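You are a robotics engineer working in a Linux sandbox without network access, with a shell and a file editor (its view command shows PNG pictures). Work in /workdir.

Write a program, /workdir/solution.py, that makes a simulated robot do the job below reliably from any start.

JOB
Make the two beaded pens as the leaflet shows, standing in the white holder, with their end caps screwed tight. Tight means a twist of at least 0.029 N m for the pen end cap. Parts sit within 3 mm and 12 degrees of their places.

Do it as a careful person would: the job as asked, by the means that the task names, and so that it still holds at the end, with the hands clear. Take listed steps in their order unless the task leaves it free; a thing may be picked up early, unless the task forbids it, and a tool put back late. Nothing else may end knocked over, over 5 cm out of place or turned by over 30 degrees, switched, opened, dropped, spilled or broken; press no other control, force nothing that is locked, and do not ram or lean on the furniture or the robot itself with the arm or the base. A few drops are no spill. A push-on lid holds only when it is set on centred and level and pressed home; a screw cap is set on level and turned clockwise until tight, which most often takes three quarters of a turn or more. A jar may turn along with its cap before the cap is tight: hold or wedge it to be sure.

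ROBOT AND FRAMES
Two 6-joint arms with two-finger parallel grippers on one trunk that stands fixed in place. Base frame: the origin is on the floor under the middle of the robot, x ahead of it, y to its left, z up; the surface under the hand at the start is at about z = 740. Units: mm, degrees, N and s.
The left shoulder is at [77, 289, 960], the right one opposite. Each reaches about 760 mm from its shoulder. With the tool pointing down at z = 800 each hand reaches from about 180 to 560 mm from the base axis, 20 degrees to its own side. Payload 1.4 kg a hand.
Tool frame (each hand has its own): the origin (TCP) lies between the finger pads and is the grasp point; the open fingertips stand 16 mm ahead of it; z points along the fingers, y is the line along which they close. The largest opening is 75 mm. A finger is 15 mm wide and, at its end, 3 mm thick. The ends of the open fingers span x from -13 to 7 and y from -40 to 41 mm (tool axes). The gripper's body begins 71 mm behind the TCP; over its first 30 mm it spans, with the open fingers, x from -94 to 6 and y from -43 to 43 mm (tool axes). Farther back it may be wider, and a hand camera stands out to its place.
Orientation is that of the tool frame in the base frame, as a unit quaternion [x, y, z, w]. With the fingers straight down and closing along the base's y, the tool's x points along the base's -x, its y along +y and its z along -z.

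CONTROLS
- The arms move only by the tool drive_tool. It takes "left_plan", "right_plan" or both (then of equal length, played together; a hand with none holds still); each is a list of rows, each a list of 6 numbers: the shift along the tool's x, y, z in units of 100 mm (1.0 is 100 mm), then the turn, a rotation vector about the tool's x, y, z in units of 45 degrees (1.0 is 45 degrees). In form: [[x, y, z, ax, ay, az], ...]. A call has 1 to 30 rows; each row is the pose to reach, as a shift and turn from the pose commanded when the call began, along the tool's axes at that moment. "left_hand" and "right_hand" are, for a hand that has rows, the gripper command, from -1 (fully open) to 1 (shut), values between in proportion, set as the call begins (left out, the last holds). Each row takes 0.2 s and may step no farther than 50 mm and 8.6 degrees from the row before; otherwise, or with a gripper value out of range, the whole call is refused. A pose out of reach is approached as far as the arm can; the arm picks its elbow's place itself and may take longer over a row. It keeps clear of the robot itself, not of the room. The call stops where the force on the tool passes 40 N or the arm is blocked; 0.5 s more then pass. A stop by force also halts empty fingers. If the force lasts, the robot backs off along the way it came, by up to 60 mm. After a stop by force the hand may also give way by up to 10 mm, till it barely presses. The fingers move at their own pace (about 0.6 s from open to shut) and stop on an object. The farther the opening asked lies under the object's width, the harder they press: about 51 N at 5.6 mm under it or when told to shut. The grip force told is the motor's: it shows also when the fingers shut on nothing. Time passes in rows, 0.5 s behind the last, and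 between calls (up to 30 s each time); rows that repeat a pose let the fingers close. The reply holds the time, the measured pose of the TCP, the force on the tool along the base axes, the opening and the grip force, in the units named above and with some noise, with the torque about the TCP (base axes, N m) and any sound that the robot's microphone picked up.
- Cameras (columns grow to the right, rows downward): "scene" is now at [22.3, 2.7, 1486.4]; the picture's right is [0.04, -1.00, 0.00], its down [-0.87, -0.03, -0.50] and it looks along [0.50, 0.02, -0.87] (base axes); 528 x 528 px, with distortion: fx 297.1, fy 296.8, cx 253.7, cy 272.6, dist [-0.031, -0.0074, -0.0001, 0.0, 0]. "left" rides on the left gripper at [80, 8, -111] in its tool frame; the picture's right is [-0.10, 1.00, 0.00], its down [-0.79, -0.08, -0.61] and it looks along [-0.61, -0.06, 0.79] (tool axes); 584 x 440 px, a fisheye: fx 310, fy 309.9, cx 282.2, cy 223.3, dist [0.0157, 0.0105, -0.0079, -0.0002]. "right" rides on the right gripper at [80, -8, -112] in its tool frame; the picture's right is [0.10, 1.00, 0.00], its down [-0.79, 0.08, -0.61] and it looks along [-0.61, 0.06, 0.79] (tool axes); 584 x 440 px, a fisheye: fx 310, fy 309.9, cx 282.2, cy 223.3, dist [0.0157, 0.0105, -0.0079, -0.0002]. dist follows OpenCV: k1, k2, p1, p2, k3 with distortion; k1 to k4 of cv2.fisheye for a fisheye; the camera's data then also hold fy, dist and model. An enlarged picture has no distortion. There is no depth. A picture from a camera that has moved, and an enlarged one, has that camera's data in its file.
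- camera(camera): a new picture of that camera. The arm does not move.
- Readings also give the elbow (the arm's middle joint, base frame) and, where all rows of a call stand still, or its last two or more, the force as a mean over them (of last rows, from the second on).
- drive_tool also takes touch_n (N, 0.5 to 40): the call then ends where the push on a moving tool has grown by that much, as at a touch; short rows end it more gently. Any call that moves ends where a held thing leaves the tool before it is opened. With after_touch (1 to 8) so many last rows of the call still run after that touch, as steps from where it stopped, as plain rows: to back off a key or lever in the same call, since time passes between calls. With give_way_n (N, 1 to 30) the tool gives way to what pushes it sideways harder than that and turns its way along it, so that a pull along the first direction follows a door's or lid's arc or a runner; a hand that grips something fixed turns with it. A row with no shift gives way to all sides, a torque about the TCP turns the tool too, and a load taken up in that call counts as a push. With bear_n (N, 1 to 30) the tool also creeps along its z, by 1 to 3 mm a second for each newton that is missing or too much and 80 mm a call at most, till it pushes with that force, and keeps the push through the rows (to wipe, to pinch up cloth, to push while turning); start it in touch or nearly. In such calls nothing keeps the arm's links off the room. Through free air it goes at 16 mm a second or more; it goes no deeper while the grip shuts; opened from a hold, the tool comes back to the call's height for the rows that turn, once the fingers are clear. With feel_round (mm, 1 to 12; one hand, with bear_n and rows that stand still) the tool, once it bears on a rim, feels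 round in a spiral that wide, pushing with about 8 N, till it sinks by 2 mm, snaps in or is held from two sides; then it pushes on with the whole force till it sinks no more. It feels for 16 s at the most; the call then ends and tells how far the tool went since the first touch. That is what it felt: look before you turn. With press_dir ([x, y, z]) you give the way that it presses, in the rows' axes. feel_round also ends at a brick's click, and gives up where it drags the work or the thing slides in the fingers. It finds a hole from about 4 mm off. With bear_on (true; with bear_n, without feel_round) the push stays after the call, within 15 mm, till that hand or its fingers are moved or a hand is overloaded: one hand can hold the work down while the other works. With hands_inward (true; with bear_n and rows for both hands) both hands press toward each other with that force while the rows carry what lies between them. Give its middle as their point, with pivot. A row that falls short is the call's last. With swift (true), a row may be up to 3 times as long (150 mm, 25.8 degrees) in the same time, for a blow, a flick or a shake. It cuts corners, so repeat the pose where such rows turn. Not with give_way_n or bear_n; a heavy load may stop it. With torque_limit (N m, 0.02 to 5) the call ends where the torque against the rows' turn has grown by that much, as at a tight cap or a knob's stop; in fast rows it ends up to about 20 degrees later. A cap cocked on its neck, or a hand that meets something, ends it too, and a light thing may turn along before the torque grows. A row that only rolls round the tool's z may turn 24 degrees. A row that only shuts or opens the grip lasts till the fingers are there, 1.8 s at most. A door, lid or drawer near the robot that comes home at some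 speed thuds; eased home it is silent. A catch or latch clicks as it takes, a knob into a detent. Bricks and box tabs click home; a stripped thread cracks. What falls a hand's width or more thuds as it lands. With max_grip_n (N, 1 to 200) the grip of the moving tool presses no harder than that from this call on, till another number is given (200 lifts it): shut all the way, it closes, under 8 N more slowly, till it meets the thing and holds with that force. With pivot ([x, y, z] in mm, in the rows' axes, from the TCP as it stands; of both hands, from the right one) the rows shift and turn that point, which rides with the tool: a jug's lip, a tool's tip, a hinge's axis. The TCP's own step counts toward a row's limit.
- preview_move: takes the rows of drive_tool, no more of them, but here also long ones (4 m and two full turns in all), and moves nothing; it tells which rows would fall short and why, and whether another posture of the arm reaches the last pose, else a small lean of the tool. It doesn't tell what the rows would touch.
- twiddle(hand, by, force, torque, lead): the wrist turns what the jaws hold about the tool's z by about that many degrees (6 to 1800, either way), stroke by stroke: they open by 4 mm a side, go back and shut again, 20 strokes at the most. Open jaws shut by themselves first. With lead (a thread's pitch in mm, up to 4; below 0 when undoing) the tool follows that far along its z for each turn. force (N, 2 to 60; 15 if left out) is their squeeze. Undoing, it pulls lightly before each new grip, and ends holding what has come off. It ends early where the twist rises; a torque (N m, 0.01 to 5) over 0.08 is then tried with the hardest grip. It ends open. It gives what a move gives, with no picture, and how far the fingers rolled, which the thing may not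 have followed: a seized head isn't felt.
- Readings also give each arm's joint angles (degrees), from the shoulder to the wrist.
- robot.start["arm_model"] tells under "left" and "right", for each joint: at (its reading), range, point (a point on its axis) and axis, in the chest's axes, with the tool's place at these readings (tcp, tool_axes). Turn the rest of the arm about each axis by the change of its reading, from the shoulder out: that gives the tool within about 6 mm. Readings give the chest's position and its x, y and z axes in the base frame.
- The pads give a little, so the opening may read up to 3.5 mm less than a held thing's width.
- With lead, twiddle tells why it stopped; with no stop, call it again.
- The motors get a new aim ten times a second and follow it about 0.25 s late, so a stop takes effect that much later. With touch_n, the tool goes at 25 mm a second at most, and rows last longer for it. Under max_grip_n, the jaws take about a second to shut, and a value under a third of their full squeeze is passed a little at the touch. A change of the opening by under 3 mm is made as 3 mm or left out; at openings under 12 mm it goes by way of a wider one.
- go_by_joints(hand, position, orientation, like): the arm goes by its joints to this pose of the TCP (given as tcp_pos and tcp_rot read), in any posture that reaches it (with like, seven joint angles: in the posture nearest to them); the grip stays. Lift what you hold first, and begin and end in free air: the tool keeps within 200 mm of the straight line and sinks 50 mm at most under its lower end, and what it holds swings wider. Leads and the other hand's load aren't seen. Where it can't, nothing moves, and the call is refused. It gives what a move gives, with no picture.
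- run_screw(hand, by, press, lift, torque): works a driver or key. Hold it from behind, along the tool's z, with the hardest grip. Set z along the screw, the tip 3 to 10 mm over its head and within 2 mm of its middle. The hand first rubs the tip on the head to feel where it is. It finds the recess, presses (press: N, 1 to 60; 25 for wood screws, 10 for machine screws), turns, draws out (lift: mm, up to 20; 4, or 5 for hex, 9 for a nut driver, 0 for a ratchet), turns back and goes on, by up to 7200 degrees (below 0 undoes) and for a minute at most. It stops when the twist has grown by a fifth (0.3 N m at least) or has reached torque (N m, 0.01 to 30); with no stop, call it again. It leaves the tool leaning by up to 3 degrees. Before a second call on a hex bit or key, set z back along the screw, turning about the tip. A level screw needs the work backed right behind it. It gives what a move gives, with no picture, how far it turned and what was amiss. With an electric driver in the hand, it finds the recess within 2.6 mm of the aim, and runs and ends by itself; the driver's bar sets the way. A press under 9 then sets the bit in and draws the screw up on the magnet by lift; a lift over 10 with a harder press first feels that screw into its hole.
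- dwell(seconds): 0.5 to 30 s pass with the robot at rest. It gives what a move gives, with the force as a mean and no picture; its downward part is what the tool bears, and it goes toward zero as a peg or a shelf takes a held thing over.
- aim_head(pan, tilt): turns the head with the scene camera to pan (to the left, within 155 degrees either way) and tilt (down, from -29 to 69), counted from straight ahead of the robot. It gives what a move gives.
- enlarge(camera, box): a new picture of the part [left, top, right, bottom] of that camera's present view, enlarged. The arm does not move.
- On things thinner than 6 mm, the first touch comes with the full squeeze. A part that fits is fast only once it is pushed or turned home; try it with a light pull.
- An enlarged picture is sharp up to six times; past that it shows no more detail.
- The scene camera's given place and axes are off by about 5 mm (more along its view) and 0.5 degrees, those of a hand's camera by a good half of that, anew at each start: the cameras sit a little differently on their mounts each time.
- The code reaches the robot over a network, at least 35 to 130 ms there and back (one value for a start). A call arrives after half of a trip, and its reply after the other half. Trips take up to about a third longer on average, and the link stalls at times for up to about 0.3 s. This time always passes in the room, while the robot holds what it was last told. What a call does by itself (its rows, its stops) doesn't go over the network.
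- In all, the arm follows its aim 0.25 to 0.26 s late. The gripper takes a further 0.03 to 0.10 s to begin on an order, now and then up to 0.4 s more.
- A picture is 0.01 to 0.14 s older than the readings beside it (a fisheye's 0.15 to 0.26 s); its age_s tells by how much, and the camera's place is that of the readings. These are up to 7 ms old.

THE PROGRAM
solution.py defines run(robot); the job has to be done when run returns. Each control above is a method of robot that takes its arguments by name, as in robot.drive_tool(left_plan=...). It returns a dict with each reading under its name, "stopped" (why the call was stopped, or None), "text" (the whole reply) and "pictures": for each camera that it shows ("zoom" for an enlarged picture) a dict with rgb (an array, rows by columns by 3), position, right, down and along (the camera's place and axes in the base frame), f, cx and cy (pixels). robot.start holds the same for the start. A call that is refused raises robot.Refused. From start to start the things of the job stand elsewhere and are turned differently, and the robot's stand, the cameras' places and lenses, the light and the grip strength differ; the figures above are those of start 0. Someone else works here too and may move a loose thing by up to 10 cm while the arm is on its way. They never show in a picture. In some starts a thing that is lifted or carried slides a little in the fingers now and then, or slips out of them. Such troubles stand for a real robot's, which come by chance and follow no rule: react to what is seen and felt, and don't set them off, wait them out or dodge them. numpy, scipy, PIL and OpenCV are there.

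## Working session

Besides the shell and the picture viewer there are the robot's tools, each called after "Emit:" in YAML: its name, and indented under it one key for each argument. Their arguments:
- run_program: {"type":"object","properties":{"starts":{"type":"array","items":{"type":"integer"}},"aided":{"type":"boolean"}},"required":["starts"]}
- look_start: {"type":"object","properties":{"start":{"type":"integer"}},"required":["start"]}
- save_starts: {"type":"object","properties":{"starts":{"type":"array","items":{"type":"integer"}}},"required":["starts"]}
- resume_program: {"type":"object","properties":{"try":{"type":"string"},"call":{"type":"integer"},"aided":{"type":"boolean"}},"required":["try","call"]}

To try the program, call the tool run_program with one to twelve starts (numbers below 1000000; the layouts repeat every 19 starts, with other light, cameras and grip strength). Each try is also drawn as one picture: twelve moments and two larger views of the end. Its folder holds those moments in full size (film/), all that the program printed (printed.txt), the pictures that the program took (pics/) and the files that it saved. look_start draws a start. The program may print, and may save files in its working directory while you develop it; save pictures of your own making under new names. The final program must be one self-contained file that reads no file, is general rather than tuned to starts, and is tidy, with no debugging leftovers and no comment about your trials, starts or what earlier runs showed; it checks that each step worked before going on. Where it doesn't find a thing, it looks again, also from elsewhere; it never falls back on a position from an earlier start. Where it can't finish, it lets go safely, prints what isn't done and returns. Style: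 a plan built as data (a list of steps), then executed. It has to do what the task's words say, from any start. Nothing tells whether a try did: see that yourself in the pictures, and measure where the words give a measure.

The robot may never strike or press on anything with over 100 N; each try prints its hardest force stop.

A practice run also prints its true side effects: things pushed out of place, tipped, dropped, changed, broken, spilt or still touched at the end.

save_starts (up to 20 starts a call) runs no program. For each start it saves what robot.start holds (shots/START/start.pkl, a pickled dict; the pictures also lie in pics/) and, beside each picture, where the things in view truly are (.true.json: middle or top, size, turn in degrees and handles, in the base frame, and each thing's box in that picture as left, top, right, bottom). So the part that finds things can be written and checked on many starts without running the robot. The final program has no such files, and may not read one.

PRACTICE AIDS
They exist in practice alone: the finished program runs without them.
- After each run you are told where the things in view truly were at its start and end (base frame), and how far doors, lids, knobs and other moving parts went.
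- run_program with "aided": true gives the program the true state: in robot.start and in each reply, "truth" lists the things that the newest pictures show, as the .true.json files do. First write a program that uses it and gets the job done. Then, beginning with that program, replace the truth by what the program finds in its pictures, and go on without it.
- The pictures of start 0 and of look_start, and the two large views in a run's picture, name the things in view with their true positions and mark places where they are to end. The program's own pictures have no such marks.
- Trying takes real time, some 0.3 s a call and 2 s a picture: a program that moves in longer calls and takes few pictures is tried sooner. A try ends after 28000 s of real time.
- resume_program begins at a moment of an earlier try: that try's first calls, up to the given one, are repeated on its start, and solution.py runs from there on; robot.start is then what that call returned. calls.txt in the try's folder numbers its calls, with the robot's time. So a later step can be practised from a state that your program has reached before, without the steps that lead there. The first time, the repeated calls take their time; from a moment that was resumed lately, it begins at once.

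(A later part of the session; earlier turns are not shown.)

View /tmp/m0.png

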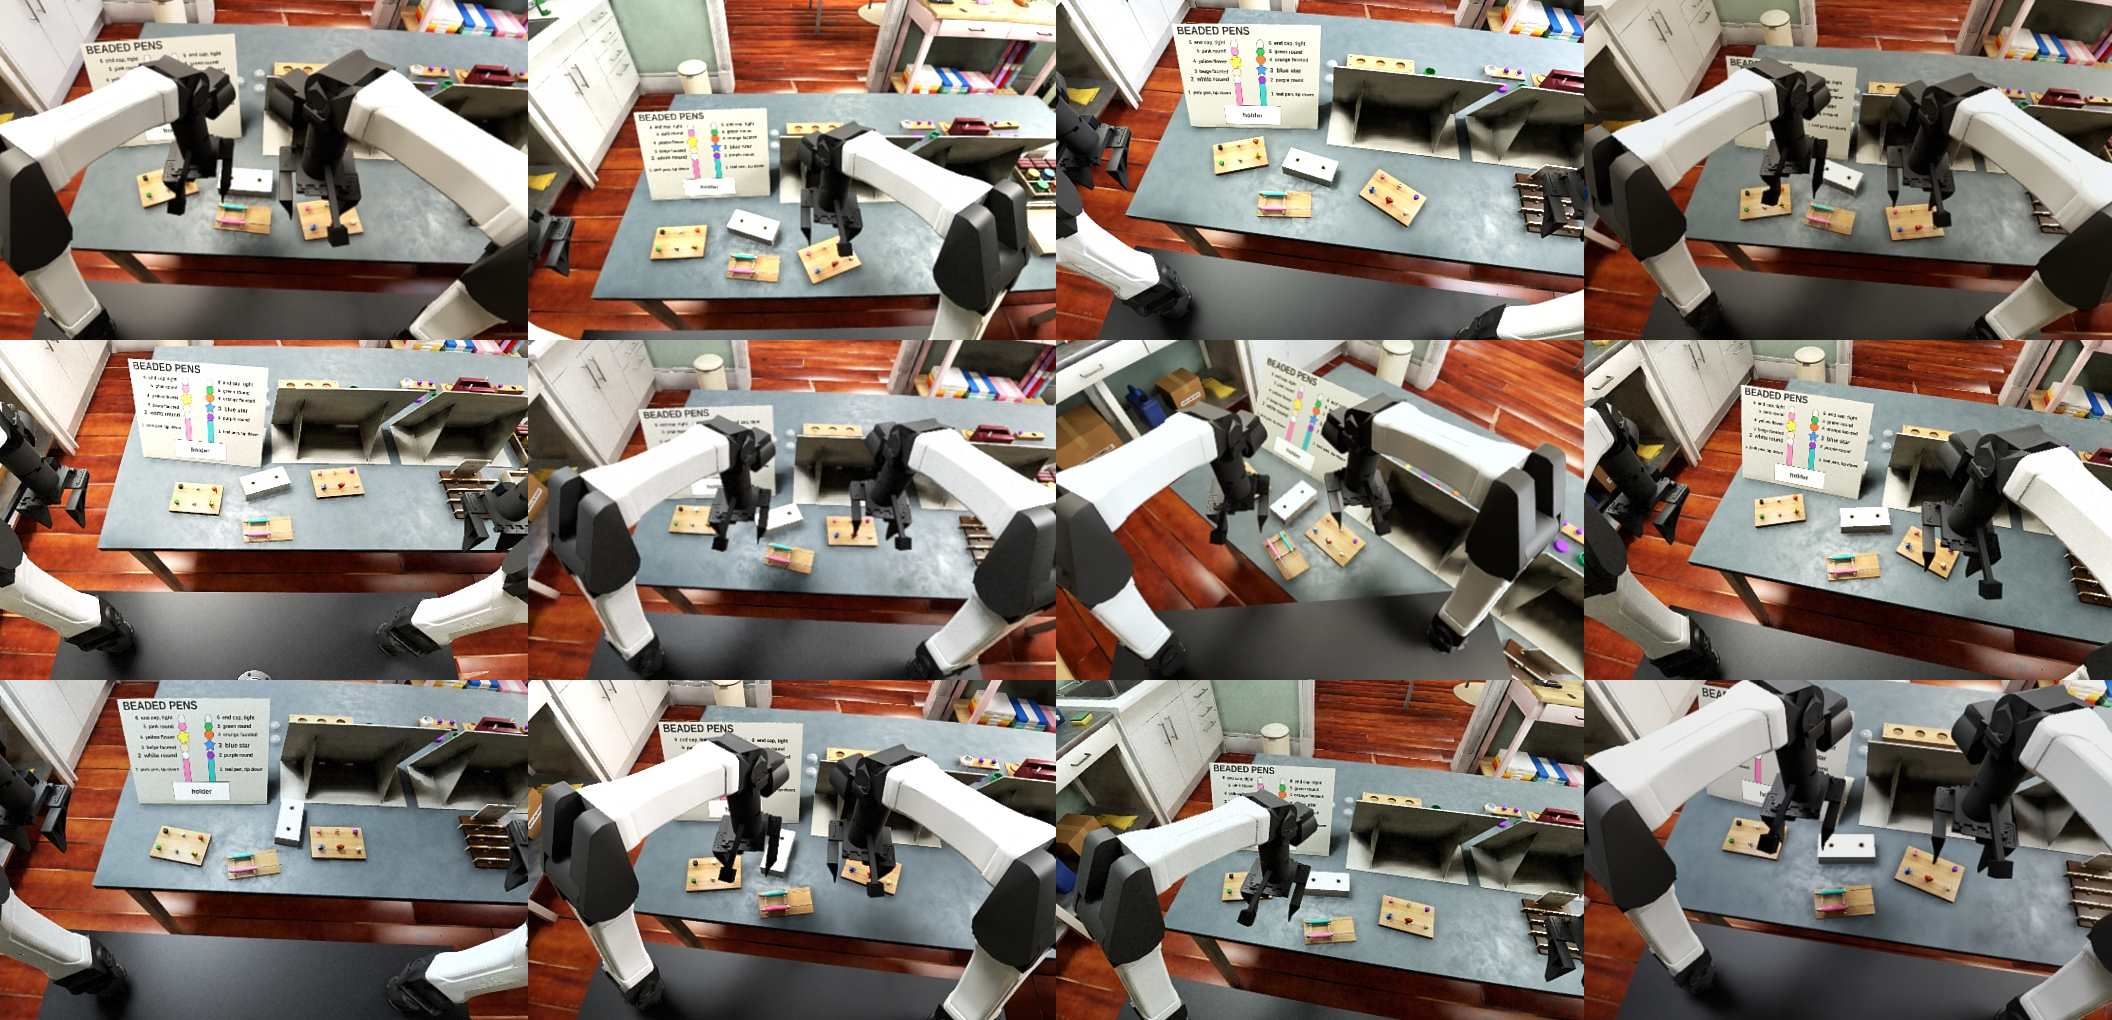

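View /tmp/m1.png

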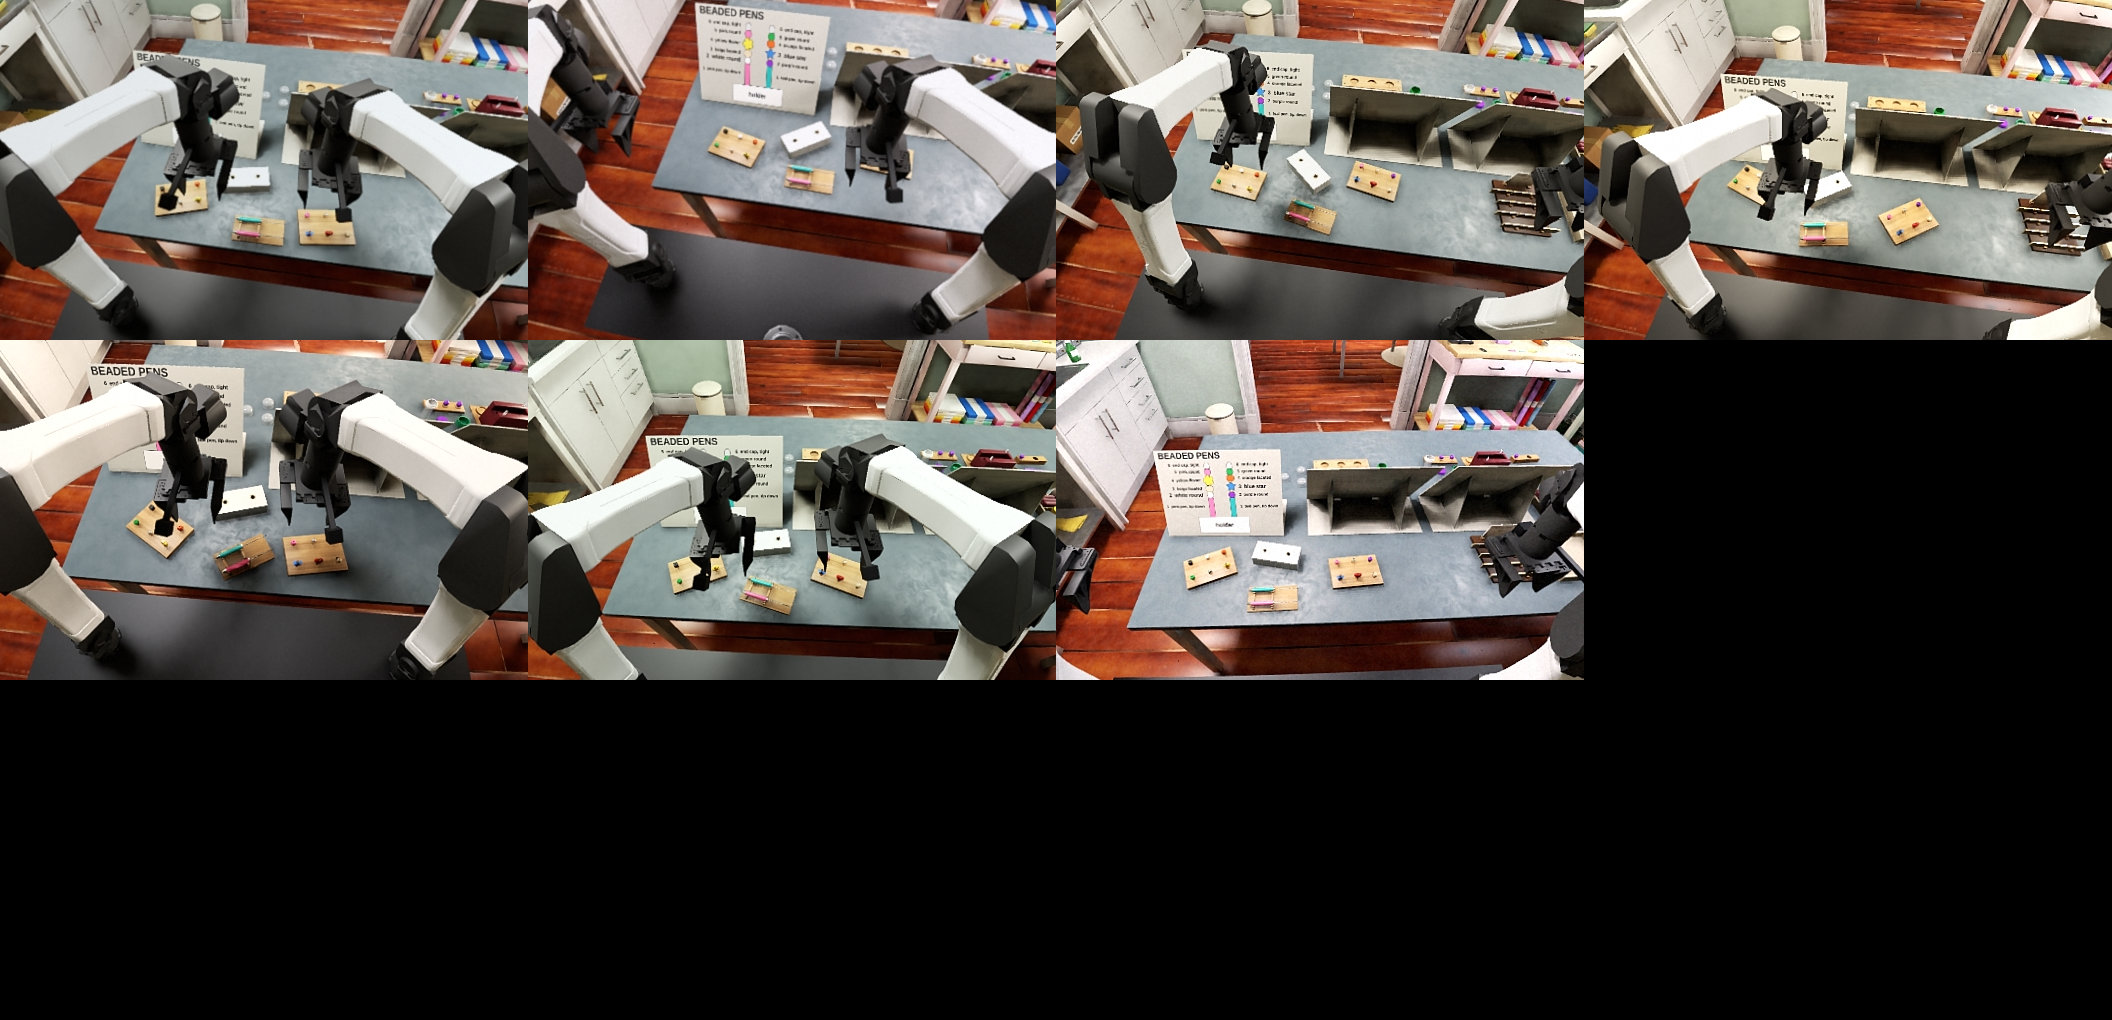

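```bash
cd /workdir; cat > solution.py <<'EOF'
import numpy as np, json
def run(robot):
    T=robot.start['truth']
    print(T)
    r=robot.camera(camera='scene')
    def z(box):
        r=robot.enlarge(camera='scene',box=box)
        print(box,{k:v for k,v in r['pictures']['zoom'].items() if k!='rgb'},r['pictures']['zoom']['rgb'].shape)
        return r
    r=z([110,95,280,215])
    print(r['text'])
    print(r.keys())
    z([145,205,225,265]); z([215,215,295,275]); z([190,255,270,315]); z([295,240,380,315])
    z([150,115,240,200])
EOF
```

```text
(no output)
```

Emit:
run_program:
  starts: [2]
  aided: true

```text
start 2: the program ran to its end; ended at 0 s after 7 calls; force stops 0; side effects: none; picture: runs/003_start2/film.png
truly, at the start (base frame, mm): pen holder middle [488.0, 78.0, 760.0], turned 78.0 degrees; beadable pen middle [344.0, 128.0, 764.0], turned -83.0 degrees; round bead middle [537.0, 310.0, 769.0], turned -69.0 degrees; faceted bead middle [376.0, -201.0, 769.0], turned -120.0 degrees; flower bead middle [500.0, 238.0, 774.0], turned -69.0 degrees; round bead middle [483.0, -136.0, 769.0], turned -120.0 degrees; beadable pen middle [387.0, 133.0, 764.0], turned -83.0 degrees; round bead middle [428.0, -231.0, 769.0], turned -120.0 degrees; star bead middle [431.0, -106.0, 774.0], turned -120.0 degrees; faceted bead middle [557.0, 258.0, 769.0], turned -69.0 degrees; round bead middle [462.0, 340.0, 769.0], turned -69.0 degrees; pen end cap middle [481.0, 289.0, 769.0], turned -69.0 degrees; pen end cap middle [455.0, -183.0, 769.0], turned -120.0 degrees; short divider middle [390.0, -620.0, 764.0], turned -90.0 degrees; long divider middle [430.0, -620.0, 764.0], turned -90.0 degrees; short divider middle [470.0,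 -620.0, 764.0], turned -90.0 degrees
truly, at the end (base frame, mm): pen holder middle [488.0, 78.0, 760.0], turned 78.0 degrees; beadable pen middle [344.0, 128.0, 764.0], turned -83.0 degrees; round bead middle [537.0, 310.0, 769.0], turned -69.0 degrees; faceted bead middle [376.0, -201.0, 769.0], turned -120.0 degrees; flower bead middle [500.0, 238.0, 774.0], turned -69.0 degrees; round bead middle [483.0, -136.0, 769.0], turned -120.0 degrees; beadable pen middle [387.0, 133.0, 764.0], turned -83.0 degrees; round bead middle [428.0, -231.0, 769.0], turned -120.0 degrees; star bead middle [431.0, -106.0, 774.0], turned -120.0 degrees; faceted bead middle [557.0, 258.0, 769.0], turned -69.0 degrees; round bead middle [462.0, 340.0, 769.0], turned -69.0 degrees; pen end cap middle [481.0, 289.0, 769.0], turned -69.0 degrees; pen end cap middle [455.0, -183.0, 769.0], turned -120.0 degrees; short divider middle [390.0, -620.0, 764.0], turned -90.0 degrees; long divider middle [430.0, -620.0, 764.0], turned -90.0 degrees; short divider middle [470.0, -620.0, 764.0], turned -90.0 degrees
z': [762.0, 776.0]}, {'name': 'pen end cap', 'centre': [481.0, 289.0, 769.0], 'size': [12.0, 12.0, 14.0], 'yaw': -69.0, 'tilt': 0, 'foot_top_z': [762.0, 775.0]}, {'name': 'pen end cap', 'centre': [455.0, -183.0, 769.0], 'size': [12.0, 12.0, 14.0], 'yaw': -120.0, 'tilt': 0, 'foot_top_z': [762.0, 775.0]}, {'name': 'short divider', 'centre': [390.0, -620.0, 764.0], 'size': [175.0, 4.0, 24.0], 'yaw': -90.0, 'tilt': 0, 'foot_top_z': [752.0, 776.0]}, {'name': 'long divider', 'centre': [430.0, -620.0, 764.0], 'size': [199.0, 4.0, 24.0], 'yaw': -90.0, 'tilt': 0, 'foot_top_z': [752.0, 776.0]}, {'name': 'short divider', 'centre': [470.0, -620.0, 764.0], 'size': [175.0, 4.0, 24.0], 'yaw': -90.0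, 'tilt': 0, 'foot_top_z': [752.0, 776.0]}]
[110, 95, 280, 215] {'position': array([  19.6,    9.1, 1484.4]), 'right': array([ 0.1382, -0.9904,  0.    ]), 'down': array([-0.8724, -0.1217, -0.4734]), 'along': array([ 0.4689,  0.0654, -0.8808]), 'f': 883.8, 'cx': 446.9, 'cy': 628.2, 'age_s': 0.05} (528, 528, 3)
3.04 times; it has an f, cx and cy of its own
dict_keys(['stopped', 'text', '3.04 times; it has an f, cx and cy of its own', 'truth', 'pictures'])
[145, 205, 225, 265] {'position': array([  19.6,    9.1, 1484.4]), 'right': array([ 0.1382, -0.9904,  0.    ]), 'down': array([-0.8724, -0.1217, -0.4734]), 'along': array([ 0.4689,  0.0654, -0.8808]), 'f': 1904.2, 'cx': 716.1, 'cy': 512.1, 'age_s': 0.043} (528, 528, 3)
[215, 215, 295, 275] {'position': array([  19.6,    9.1, 1484.4]), 'right': array([ 0.1382, -0.9904,  0.    ]), 'down': array([-0.8724, -0.1217, -0.4734]), 'along': array([ 0.4689,  0.0654, -0.8808]), 'f': 1915.4, 'cx': 255.2, 'cy': 446.4, 'age_s': 0.037} (528, 528, 3)
[190, 255, 270, 315] {'position': array([  19.6,    9.1, 1484.4]), 'right': array([ 0.1382, -0.9904,  0.    ]), 'down': array([-0.8724, -0.1217, -0.4734]), 'along': array([ 0.4689,  0.0654, -0.8808]), 'f': 1915.4, 'cx': 420.2, 'cy': 182.0, 'age_s': 0.03} (528, 528, 3)
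[295, 240, 380, 315] {'position': array([  19.6,    9.1, 1484.4]), 'right': array([ 0.1382, -0.9904,  0.    ]), 'down': array([-0.8724, -0.1217, -0.4734]), 'along': array([ 0.4689,  0.0654, -0.8808]), 'f': 1788.8, 'cx': -254.2, 'cy': 233.6, 'age_s': 0.024} (528, 528, 3)
[150, 115, 240, 200] {'position': array([  19.6,    9.1, 1484.4]), 'right': array([ 0.1382, -0.9904,  0.    ]), 'down': array([-0.8724, -0.1217, -0.4734]), 'along': array([ 0.4689,  0.0654, -0.8808]), 'f': 1678.0, 'cx': 607.0, 'cy': 936.1, 'age_s': 0.027} (528, 528, 3)
```

```bash
cd /workdir; ls -R runs/003_start2; cat runs/003_start2/calls.txt; python3 -c "
from PIL import Image
import glob
fs=sorted(glob.glob('runs/003_start2/pics/*zoom*.png'))
M=Image.new('RGB',(528*3,528*2))
for i,f in enumerate(fs): M.paste(Image.open(f),((i%3)*528,(i//3)*528))
M.save('/tmp/m0.png')"
```

```text
runs/003_start2:
calls.txt
film
film.png
pics
printed.txt
solution.py

runs/003_start2/film:
00_0s.png
01_0s.png
02_0s.png
03_0s.png
04_0s.png
05_0s.png
06_0s.png
07_0s.png
08_0s.png
09_0s.png
10_0s.png
11_0s.png

runs/003_start2/pics:
000_left.json
000_left.png
000_right.json
000_right.png
000_scene.json
000_scene.png
001_scene.json
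001_scene.png
002_zoom.json
002_zoom.png
003_zoom.json
003_zoom.png
004_zoom.json
004_zoom.png
005_zoom.json
005_zoom.png
006_zoom.json
006_zoom.png
007_zoom.json
007_zoom.png
1 0.1 s camera
2 0.1 s enlarge
3 0.2 s enlarge
4 0.2 s enlarge
5 0.3 s enlarge
6 0.4 s enlarge
7 0.4 s enlarge
```

View /tmp/m0.png

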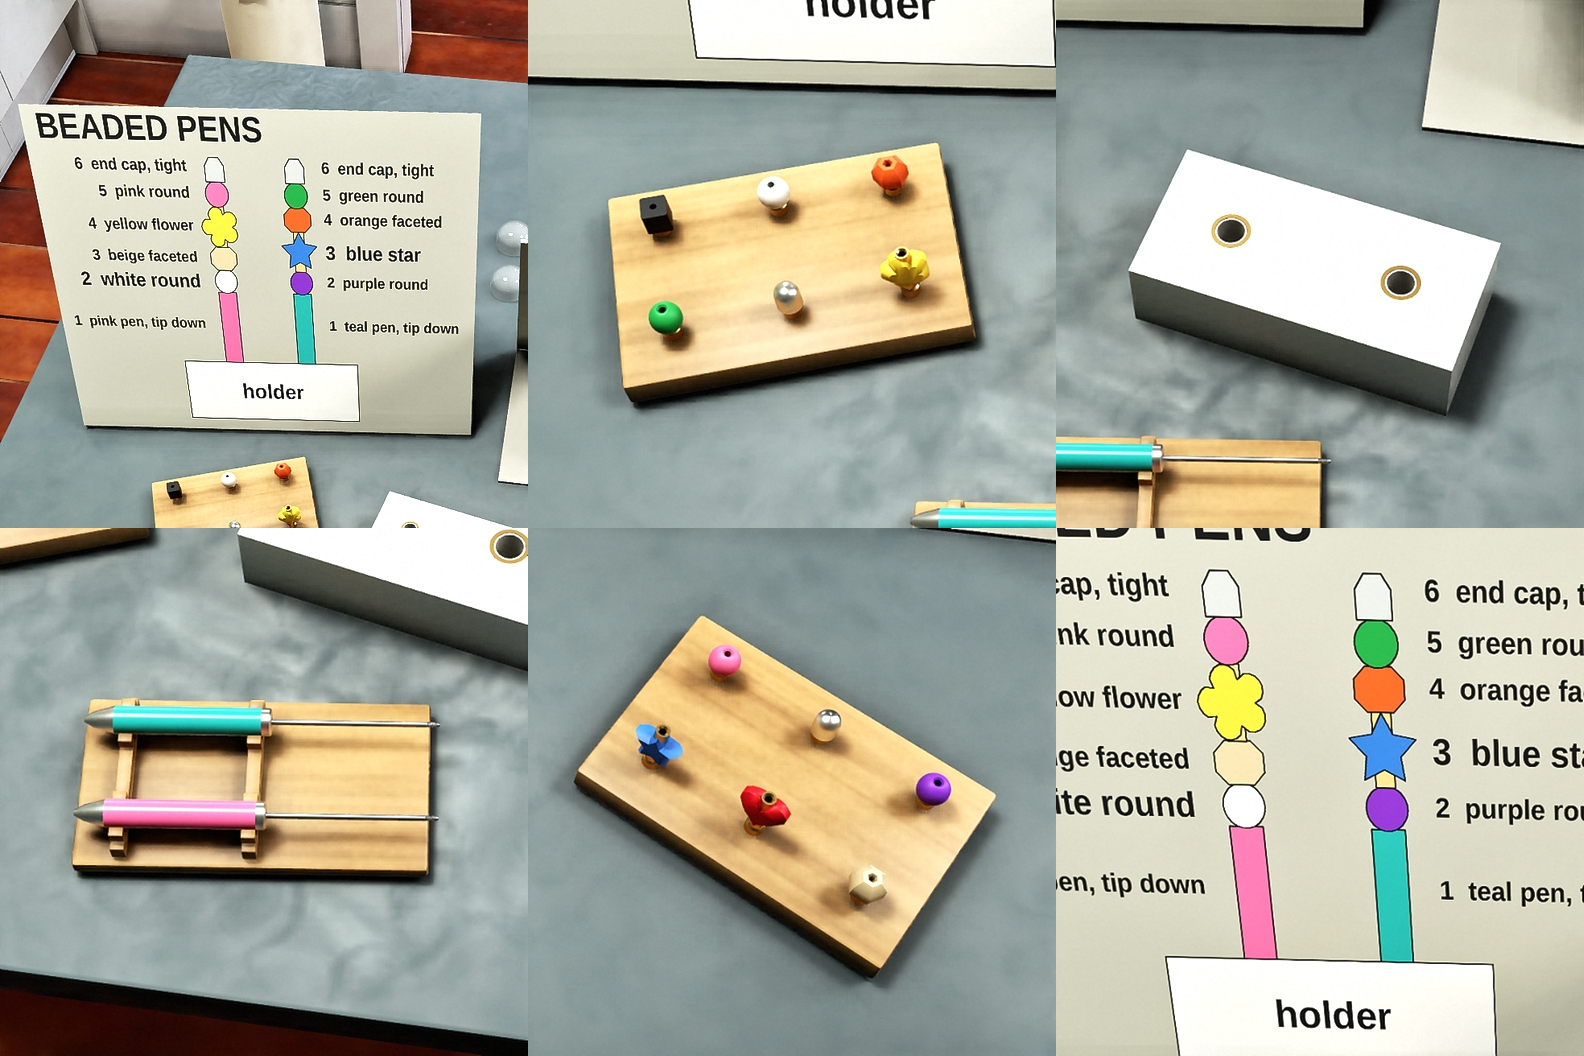

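View /workdir/runs/003_start2/film.png

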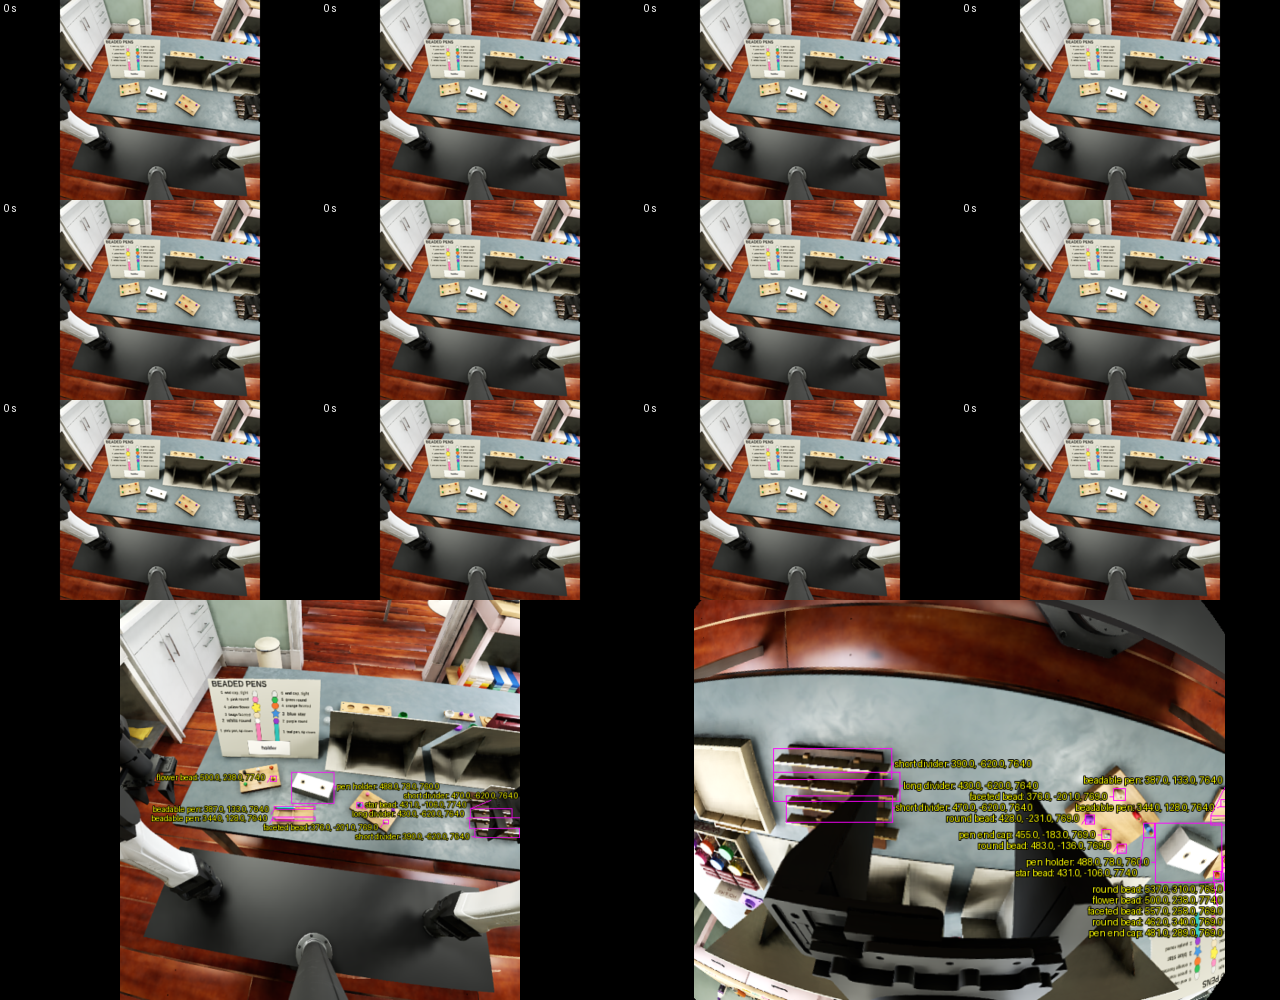

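```bash
mkdir -p /workdir/dev; cd /workdir/dev; cat > lib0.py <<'EOF'
import numpy as np, cv2, pickle, time
from scipy.spatial.transform import Rotation as Rot
np.set_printoptions(precision=2, suppress=True, linewidth=200)
DOWN = np.diag([-1., 1., -1.])
def rv(v): return Rot.from_rotvec(v, degrees=True).as_matrix()
def logr(R): return Rot.from_matrix(R).as_rotvec(degrees=True)
def down(yaw=0., tilt=0.):
    "yaw: azimuth of the tool's -x; tilt>0: camera low, fingers lean toward that azimuth"
    return rv([0,0,yaw]) @ rv([0,-tilt,0]) @ DOWN
class Rig:
    def __init__(s, robot):
        s.r = robot; s.last = robot.start; s.log=[]
        s.cmd = {h: s.pose(h) for h in ('left','right')}
    def pose(s,h):
        return np.array(s.last[h+'_tcp_pos'],float), Rot.from_quat(s.last[h+'_tcp_rot']).as_matrix()
    def note(s,r,tag=''):
        if 'left_tcp_pos' in r: s.last=r
        s.log.append(dict(tag=tag,cmd={h:(p.copy(),R.copy()) for h,(p,R) in s.cmd.items()},**{k:v for k,v in r.items() if k!='pictures'},pics={c:{a:b for a,b in p.items() if a!='rgb'} for c,p in r.get('pictures',{}).items()}))
        return r
    def rows(s,h,poses):
        p0,R0=s.cmd[h]
        return [[*map(float,R0.T@(p-p0)/100),*map(float,logr(R0.T@R)/45)] for p,R in poses]
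    def play(s,h,poses,grip=None,tag='',**kw):
        a={h+'_plan':s.rows(h,poses)}
        if grip is not None: a[h+'_hand']=grip
        r=s.r.drive_tool(**a,**kw)
        s.cmd[h]=(np.array(poses[-1][0],float),poses[-1][1])
        if r['stopped']: print('STOPPED',r['stopped'])
        return s.note(r,tag)
    def line(s,h,p,R=None,step=30,astep=7,hold=1):
        p0,R0=s.cmd[h]; p=np.array(p,float); R=R0 if R is None else R
        w=logr(R0.T@R); n=int(max(1,np.ceil(np.linalg.norm(p-p0)/step),np.ceil(np.linalg.norm(w)/astep)))
        return [(p0+(p-p0)*k/n,R0@rv(w*k/n)) for k in range(1,n+1)]+[(p,R)]*hold
    def move(s,h,p,R=None,step=30,astep=7,hold=1,grip=None,tag='',**kw):
        P=s.line(h,p,R,step,astep,hold)
        for i in range(0,len(P),30): r=s.play(h,P[i:i+30],grip,tag,**kw)
        return r
    def grip(s,h,w,**kw):
        return s.play(h,[s.cmd[h]]*4,grip=float(np.clip(1-2*w/75,-1,1)),**kw)
    def show(s,h,tag=''):
        p,R=s.pose(h); c,C=s.cmd[h]; L=s.last
        print(tag,h,'t',L['time_s'],'p',p,'err',p-c,'aerr',logr(R@C.T),'F',L[h+'_wrist_force'],'w',L[h+'_gripper_width'],L[h+'_grip_force'],'q',L[h+'_joint angles'])
    def cam(s,c): return s.note(s.r.camera(camera=c),'cam')['pictures'][c]
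    def zoom(s,c,u,v,half):
        return s.note(s.r.enlarge(camera=c,box=[int(u-half),int(v-half),int(u+half),int(v+half)]),'zoom')['pictures']['zoom']
    def save(s): pickle.dump(s.log,open('log.pkl','wb'))
EOF
cat > e1.py <<'EOF'
def run(robot):
    g=Rig(robot); h='right'
    t0=time.time()
    r=g.move(h,[440,-175,850],down(0))
    print(r['text']); print(r['pictures'].keys(), time.time()-t0)
    g.show(h)
    p=g.cam(h); print({k:v for k,v in p.items() if k!='rgb'},time.time()-t0)
    g.zoom(h,292,150,110)
    g.grip(h,30); g.show(h); g.cam(h)
    g.grip(h,15); g.show(h); g.cam(h)
    g.grip(h,0); g.show(h); g.cam(h); g.zoom(h,282,200,50)
    print(time.time()-t0)
    g.move(h,[450,-50,920],down(0))
    c=g.cmd[h][0].copy()
    for ax in range(3):
        for d in [1]*8+[-1]*16+[1]*8:
            c[ax]+=d
            g.move(h,c,hold=1,tag='st%d'%ax)
    print(time.time()-t0)
    g.save()
EOF
cat lib0.py e1.py > ../solution.py
```

```text
(no output)
```

Emit:
run_program:
  starts: [2]

```text
start 2: the program ran to its end; ended at 103 s after 107 calls; force stops 0; side effects: none; picture: runs/004_start2/film.png
truly, at the start (base frame, mm): pen holder middle [488.0, 78.0, 760.0], turned 78.0 degrees; beadable pen middle [344.0, 128.0, 764.0], turned -83.0 degrees; round bead middle [537.0, 310.0, 769.0], turned -69.0 degrees; faceted bead middle [376.0, -201.0, 769.0], turned -120.0 degrees; flower bead middle [500.0, 238.0, 774.0], turned -69.0 degrees; round bead middle [483.0, -136.0, 769.0], turned -120.0 degrees; beadable pen middle [387.0, 133.0, 764.0], turned -83.0 degrees; round bead middle [428.0, -231.0, 769.0], turned -120.0 degrees; star bead middle [431.0, -106.0, 774.0], turned -120.0 degrees; faceted bead middle [557.0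, 258.0, 769.0], turned -69.0 degrees; round bead middle [462.0, 340.0, 769.0], turned -69.0 degrees; pen end cap middle [481.0, 289.0, 769.0], turned -69.0 degrees; pen end cap middle [455.0, -183.0, 769.0], turned -120.0 degrees; short divider middle [390.0, -620.0, 764.0], turned -90.0 degrees; long divider middle [430.0, -620.0, 764.0], turned -90.0 degrees; short divider middle [470.0, -620.0, 764.0], turned -90.0 degrees
truly, at the end (base frame, mm): pen holder middle [488.0, 78.0, 760.0], turned 78.0 degrees; beadable pen middle [344.0, 128.0, 764.0], turned -83.0 degrees; round bead middle [537.0, 310.0, 769.0], turned -69.0 degrees; faceted bead middle [376.0, -201.0, 769.0], turned -120.0 degrees; flower bead middle [500.0, 238.0, 774.0], turned -69.0 degrees; round bead middle [483.0, -136.0, 769.0], turned -120.0 degrees; beadable pen middle [387.0, 133.0, 764.0], turned -83.0 degrees; round bead middle [428.0, -231.0, 769.0], turned -120.0 degrees; star bead middle [431.0, -106.0, 774.0], turned -120.0 degrees; faceted bead middle [557.0, 258.0, 769.0], turned -69.0 degrees; round bead middle [462.0, 340.0, 769.0], turned -69.0 degrees; pen end cap middle [481.0, 289.0, 769.0], turned -69.0 degrees; pen end cap middle [455.0, -183.0, 769.0], turned -120.0 degrees; heart bead middle [403.0, -153.0, 774.0], turned -120.0 degrees; pin board middle [429.0, -168.0, 754.0], turned -120.0 degrees; pen rest middle [365.0, 134.0, 752.0], turned -83.0 degrees
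time_s: 3.2
left_tcp_pos: [252.1, 480.6, 970.1]
left_tcp_rot: [-0.001, 1.0, 0.005, 0.0]
left_wrist_force: [0.2, 0.1, 0.2]
left_wrist_torque: [0.03, -0.01, 0.01]
left_gripper_width: 75.1
left_grip_force: 0.1
left_joint angles: [-37.1, 5.2, 0.0, 101.5, 73.0, 90.5, -37.1]
left_elbow: [95.0, 325.9, 1223.1]
right_tcp_pos: [438.7, -176.8, 851.6]
right_tcp_rot: [-0.001, 1.0, 0.001, 0.002]
right_wrist_force: [-0.7, 0.2, 0.0]
right_wrist_torque: [0.01, 0.0, 0.02]
right_gripper_width: 75.1
right_grip_force: 0.1
right_joint angles: [16.2, 41.7, 0.0, 76.9, 61.1, 90.0, 16.2]
right_elbow: [247.8, -244.9, 1157.0]
right joints allow a turn about the tool's z of: [100.0, -140.0]
chest position: [-0.1, 0.2, 960.1]
chest axes: [[1.0, 0.0, 0.0], [0.0, 1.0, 0.0], [0.0, 0.0, 1.0]]
head pan, tilt: [7.9, 61.7]
dict_keys([]) 3.93579363822937
 right t 3.2 p [ 438.7 -176.8  851.6] err [-1.3 -1.8  1.6] aerr [ 0.11 -0.23  0.11] F [-0.7, 0.2, 0.0] w 75.1 0.1 q [16.2, 41.7, 0.0, 76.9, 61.1, 90.0, 16.2]
{'position': array([ 358.1, -184.6,  962.1]), 'right': array([-0.1,  1. ,  0. ]), 'down': array([0.78, 0.08, 0.62]), 'along': array([ 0.61,  0.06, -0.79]), 'f': 310.0, 'cx': 282.2, 'cy': 223.3, 'fy': 309.9, 'dist': array([ 0.02,  0.01, -0.01, -0.  ]), 'model': 'fisheye', 'age_s': 0.173} 5.922246217727661
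 right t 5.0 p [ 439.2 -177.1  850.7] err [-0.8 -2.1  0.7] aerr [0.   0.   0.11] F [-0.1, -0.6, 0.2] w 30.3 0.1 q [16.2, 42.0, 0.0, 76.6, 61.3, 90.0, 16.2]
 right t 6.7 p [ 439.3 -176.9  850.7] err [-0.7 -1.9  0.7] aerr [ 0.   -0.11  0.11] F [0.4, -1.1, -0.1] w 15.5 0.0 q [16.2, 42.0, 0.0, 76.6, 61.3, 90.0, 16.2]
 right t 8.3 p [ 439.3 -176.8  850.7] err [-0.7 -1.8  0.7] aerr [ 0.   -0.11  0.11] F [0.3, 0.6, 0.6] w 0.0 34.1 q [16.3, 42.0, 0.0, 76.6, 61.3, 90.0, 16.2]
17.651437044143677
134.4589970111847
```

```bash
cd /workdir; cat > dev/mont.py <<'EOF'
import sys,glob
from PIL import Image, ImageDraw
def mont(fs,cols=3,out='/tmp/m0.png',w=None):
    ims=[Image.open(f).convert('RGB') for f in fs]
    if w: ims=[i.resize((w,int(i.height*w/i.width)),Image.LANCZOS) for i in ims]
    W=max(i.width for i in ims);H=max(i.height for i in ims)
    M=Image.new('RGB',(W*min(cols,len(ims)),H*((len(ims)+cols-1)//cols)))
    for k,(f,i) in enumerate(zip(fs,ims)):
        d=ImageDraw.Draw(i); d.rectangle([0,0,90,12],fill='black'); d.text((1,0),f.split('/')[-1][:-4],fill='yellow')
        M.paste(i,((k%cols)*W,(k//cols)*H))
    M.save(out)
if __name__=='__main__':
    run=glob.glob('/workdir/runs/%03d_*'%int(sys.argv[1]))[0]
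    fs=[]
    for a in sys.argv[2].split(','):
        lo,hi=(a.split('-')+[a])[:2]
        for n in range(int(lo),int(hi)+1): fs+=sorted(glob.glob(run+'/pics/%03d_*.png'%n))
    mont(fs,int(sys.argv[3]) if len(sys.argv)>3 else 3,w=int(sys.argv[4]) if len(sys.argv)>4 else None)
EOF
ls runs/004_start2 runs/004_start2/pics; python3 dev/mont.py 4 1-20; python3 -c "
import pickle,numpy as np
np.set_printoptions(precision=1,suppress=True,linewidth=200)
L=pickle.load(open('runs/004_start2/log.pkl','rb'))
for ax in range(3):
    l=[x for x in L if x['tag']=='st%d'%ax]
    c=np.array([x['cmd']['right'][0] for x in l]); p=np.array([x['right_tcp_pos'] for x in l])
    print(c[:,ax]-[450,-50,920][ax]); print((p-[450,-50,920]).T)
"
```

```text
runs/004_start2:
calls.txt
film
film.png
log.pkl
pics
printed.txt
solution.py

runs/004_start2/pics:
000_left.json
000_left.png
000_right.json
000_right.png
000_scene.json
000_scene.png
002_right.json
002_right.png
003_zoom.json
003_zoom.png
006_right.json
006_right.png
008_right.json
008_right.png
010_right.json
010_right.png
011_zoom.json
011_zoom.png
[ 1.  2.  3.  4.  5.  6.  7.  8.  7.  6.  5.  4.  3.  2.  1.  0. -1. -2. -3. -4. -5. -6. -7. -8. -7. -6. -5. -4. -3. -2. -1.  0.]
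[[ -2.8  -2.   -0.7  -0.5   0.1   1.5   1.7   1.7   1.   -0.6  -1.5  -2.2  -2.9  -4.2  -4.2  -4.6  -6.1  -7.   -7.5  -8.8 -10.   -9.9 -11.4 -12.7 -12.6 -10.2  -9.8  -8.3  -7.8  -7.2  -6.6  -6.2]
 [-14.2 -14.9 -15.1 -15.2 -16.  -16.  -15.8 -15.8 -16.5 -16.7 -17.  -17.  -17.2 -17.6 -17.7 -17.3 -18.5 -18.2 -18.4 -19.  -19.1 -19.3 -19.1 -18.4 -18.6 -17.6 -17.8 -17.4 -17.2 -17.  -16.  -17.1]
 [ -6.9  -6.8  -8.5  -8.6  -8.6 -10.   -9.9  -9.9 -11.7 -13.  -12.9 -12.9 -12.8 -12.8 -12.9 -12.7 -12.7 -12.2 -12.5 -13.3 -13.3 -13.  -13.8 -13.5 -13.4 -10.   -8.8  -8.1  -8.5  -9.   -9.   -8.5]]
[ 1.  2.  3.  4.  5.  6.  7.  8.  7.  6.  5.  4.  3.  2.  1.  0. -1. -2. -3. -4. -5. -6. -7. -8. -7. -6. -5. -4. -3. -2. -1.  0.]
[[ -5.4  -5.4  -4.9  -4.9  -4.2  -4.6  -3.9  -4.1  -3.9  -4.   -5.   -5.2  -5.9  -5.9  -6.4  -6.4  -5.8  -6.4  -6.5  -6.3  -6.1  -6.3  -6.3  -6.6  -6.5  -5.3  -5.3  -4.9  -4.6  -4.1  -4.1  -4. ]
 [-16.3 -15.4 -14.9 -14.9 -13.7 -12.8 -11.9 -11.2 -11.8 -11.8 -12.8 -13.5 -14.2 -14.2 -15.6 -16.8 -17.8 -18.9 -19.8 -21.1 -21.7 -22.9 -23.6 -24.5 -25.  -23.2 -22.7 -22.1 -20.9 -20.  -20.  -18.6]
 [ -8.3  -8.4  -8.8  -8.8  -9.3  -8.6  -9.1  -8.9  -9.2  -9.5 -11.3 -12.  -12.6 -12.6 -13.6 -13.7 -12.9 -12.7 -13.6 -13.6 -13.2 -12.7 -12.9 -13.1 -13.3 -10.5  -9.8  -8.7  -8.6  -7.9  -7.9  -8.4]]
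[ 1.  2.  3.  4.  5.  6.  7.  8.  7.  6.  5.  4.  3.  2.  1.  0. -1. -2. -3. -4. -5. -6. -7. -8. -7. -6. -5. -4. -3. -2. -1.  0.]
[[ -4.   -4.4  -4.7  -4.7  -5.2  -4.7  -4.1  -4.2  -4.7  -4.7  -4.8  -4.5  -5.5  -6.   -6.   -5.3  -6.1  -6.   -5.4  -5.4  -5.8  -6.1  -5.7  -5.2  -5.3  -5.4  -5.3  -5.6  -4.9  -4.8  -5.6  -5.7]
 [-18.6 -19.  -19.1 -18.8 -18.3 -18.3 -17.7 -17.9 -18.4 -18.3 -18.7 -20.  -18.9 -19.1 -19.  -18.8 -18.6 -18.8 -18.3 -18.5 -18.5 -18.6 -17.8 -17.6 -18.  -18.3 -18.3 -17.2 -17.5 -17.7 -18.3 -18.1]
 [ -8.4  -7.5  -7.5  -5.7  -4.9  -3.3  -1.7  -1.7  -3.   -3.2  -5.5  -6.2  -8.9 -11.2 -11.4 -12.  -14.2 -14.3 -15.  -16.  -17.9 -18.5 -18.6 -19.  -19.2 -18.3 -18.2 -15.7 -14.3 -14.1 -14.1 -11.9]]
```

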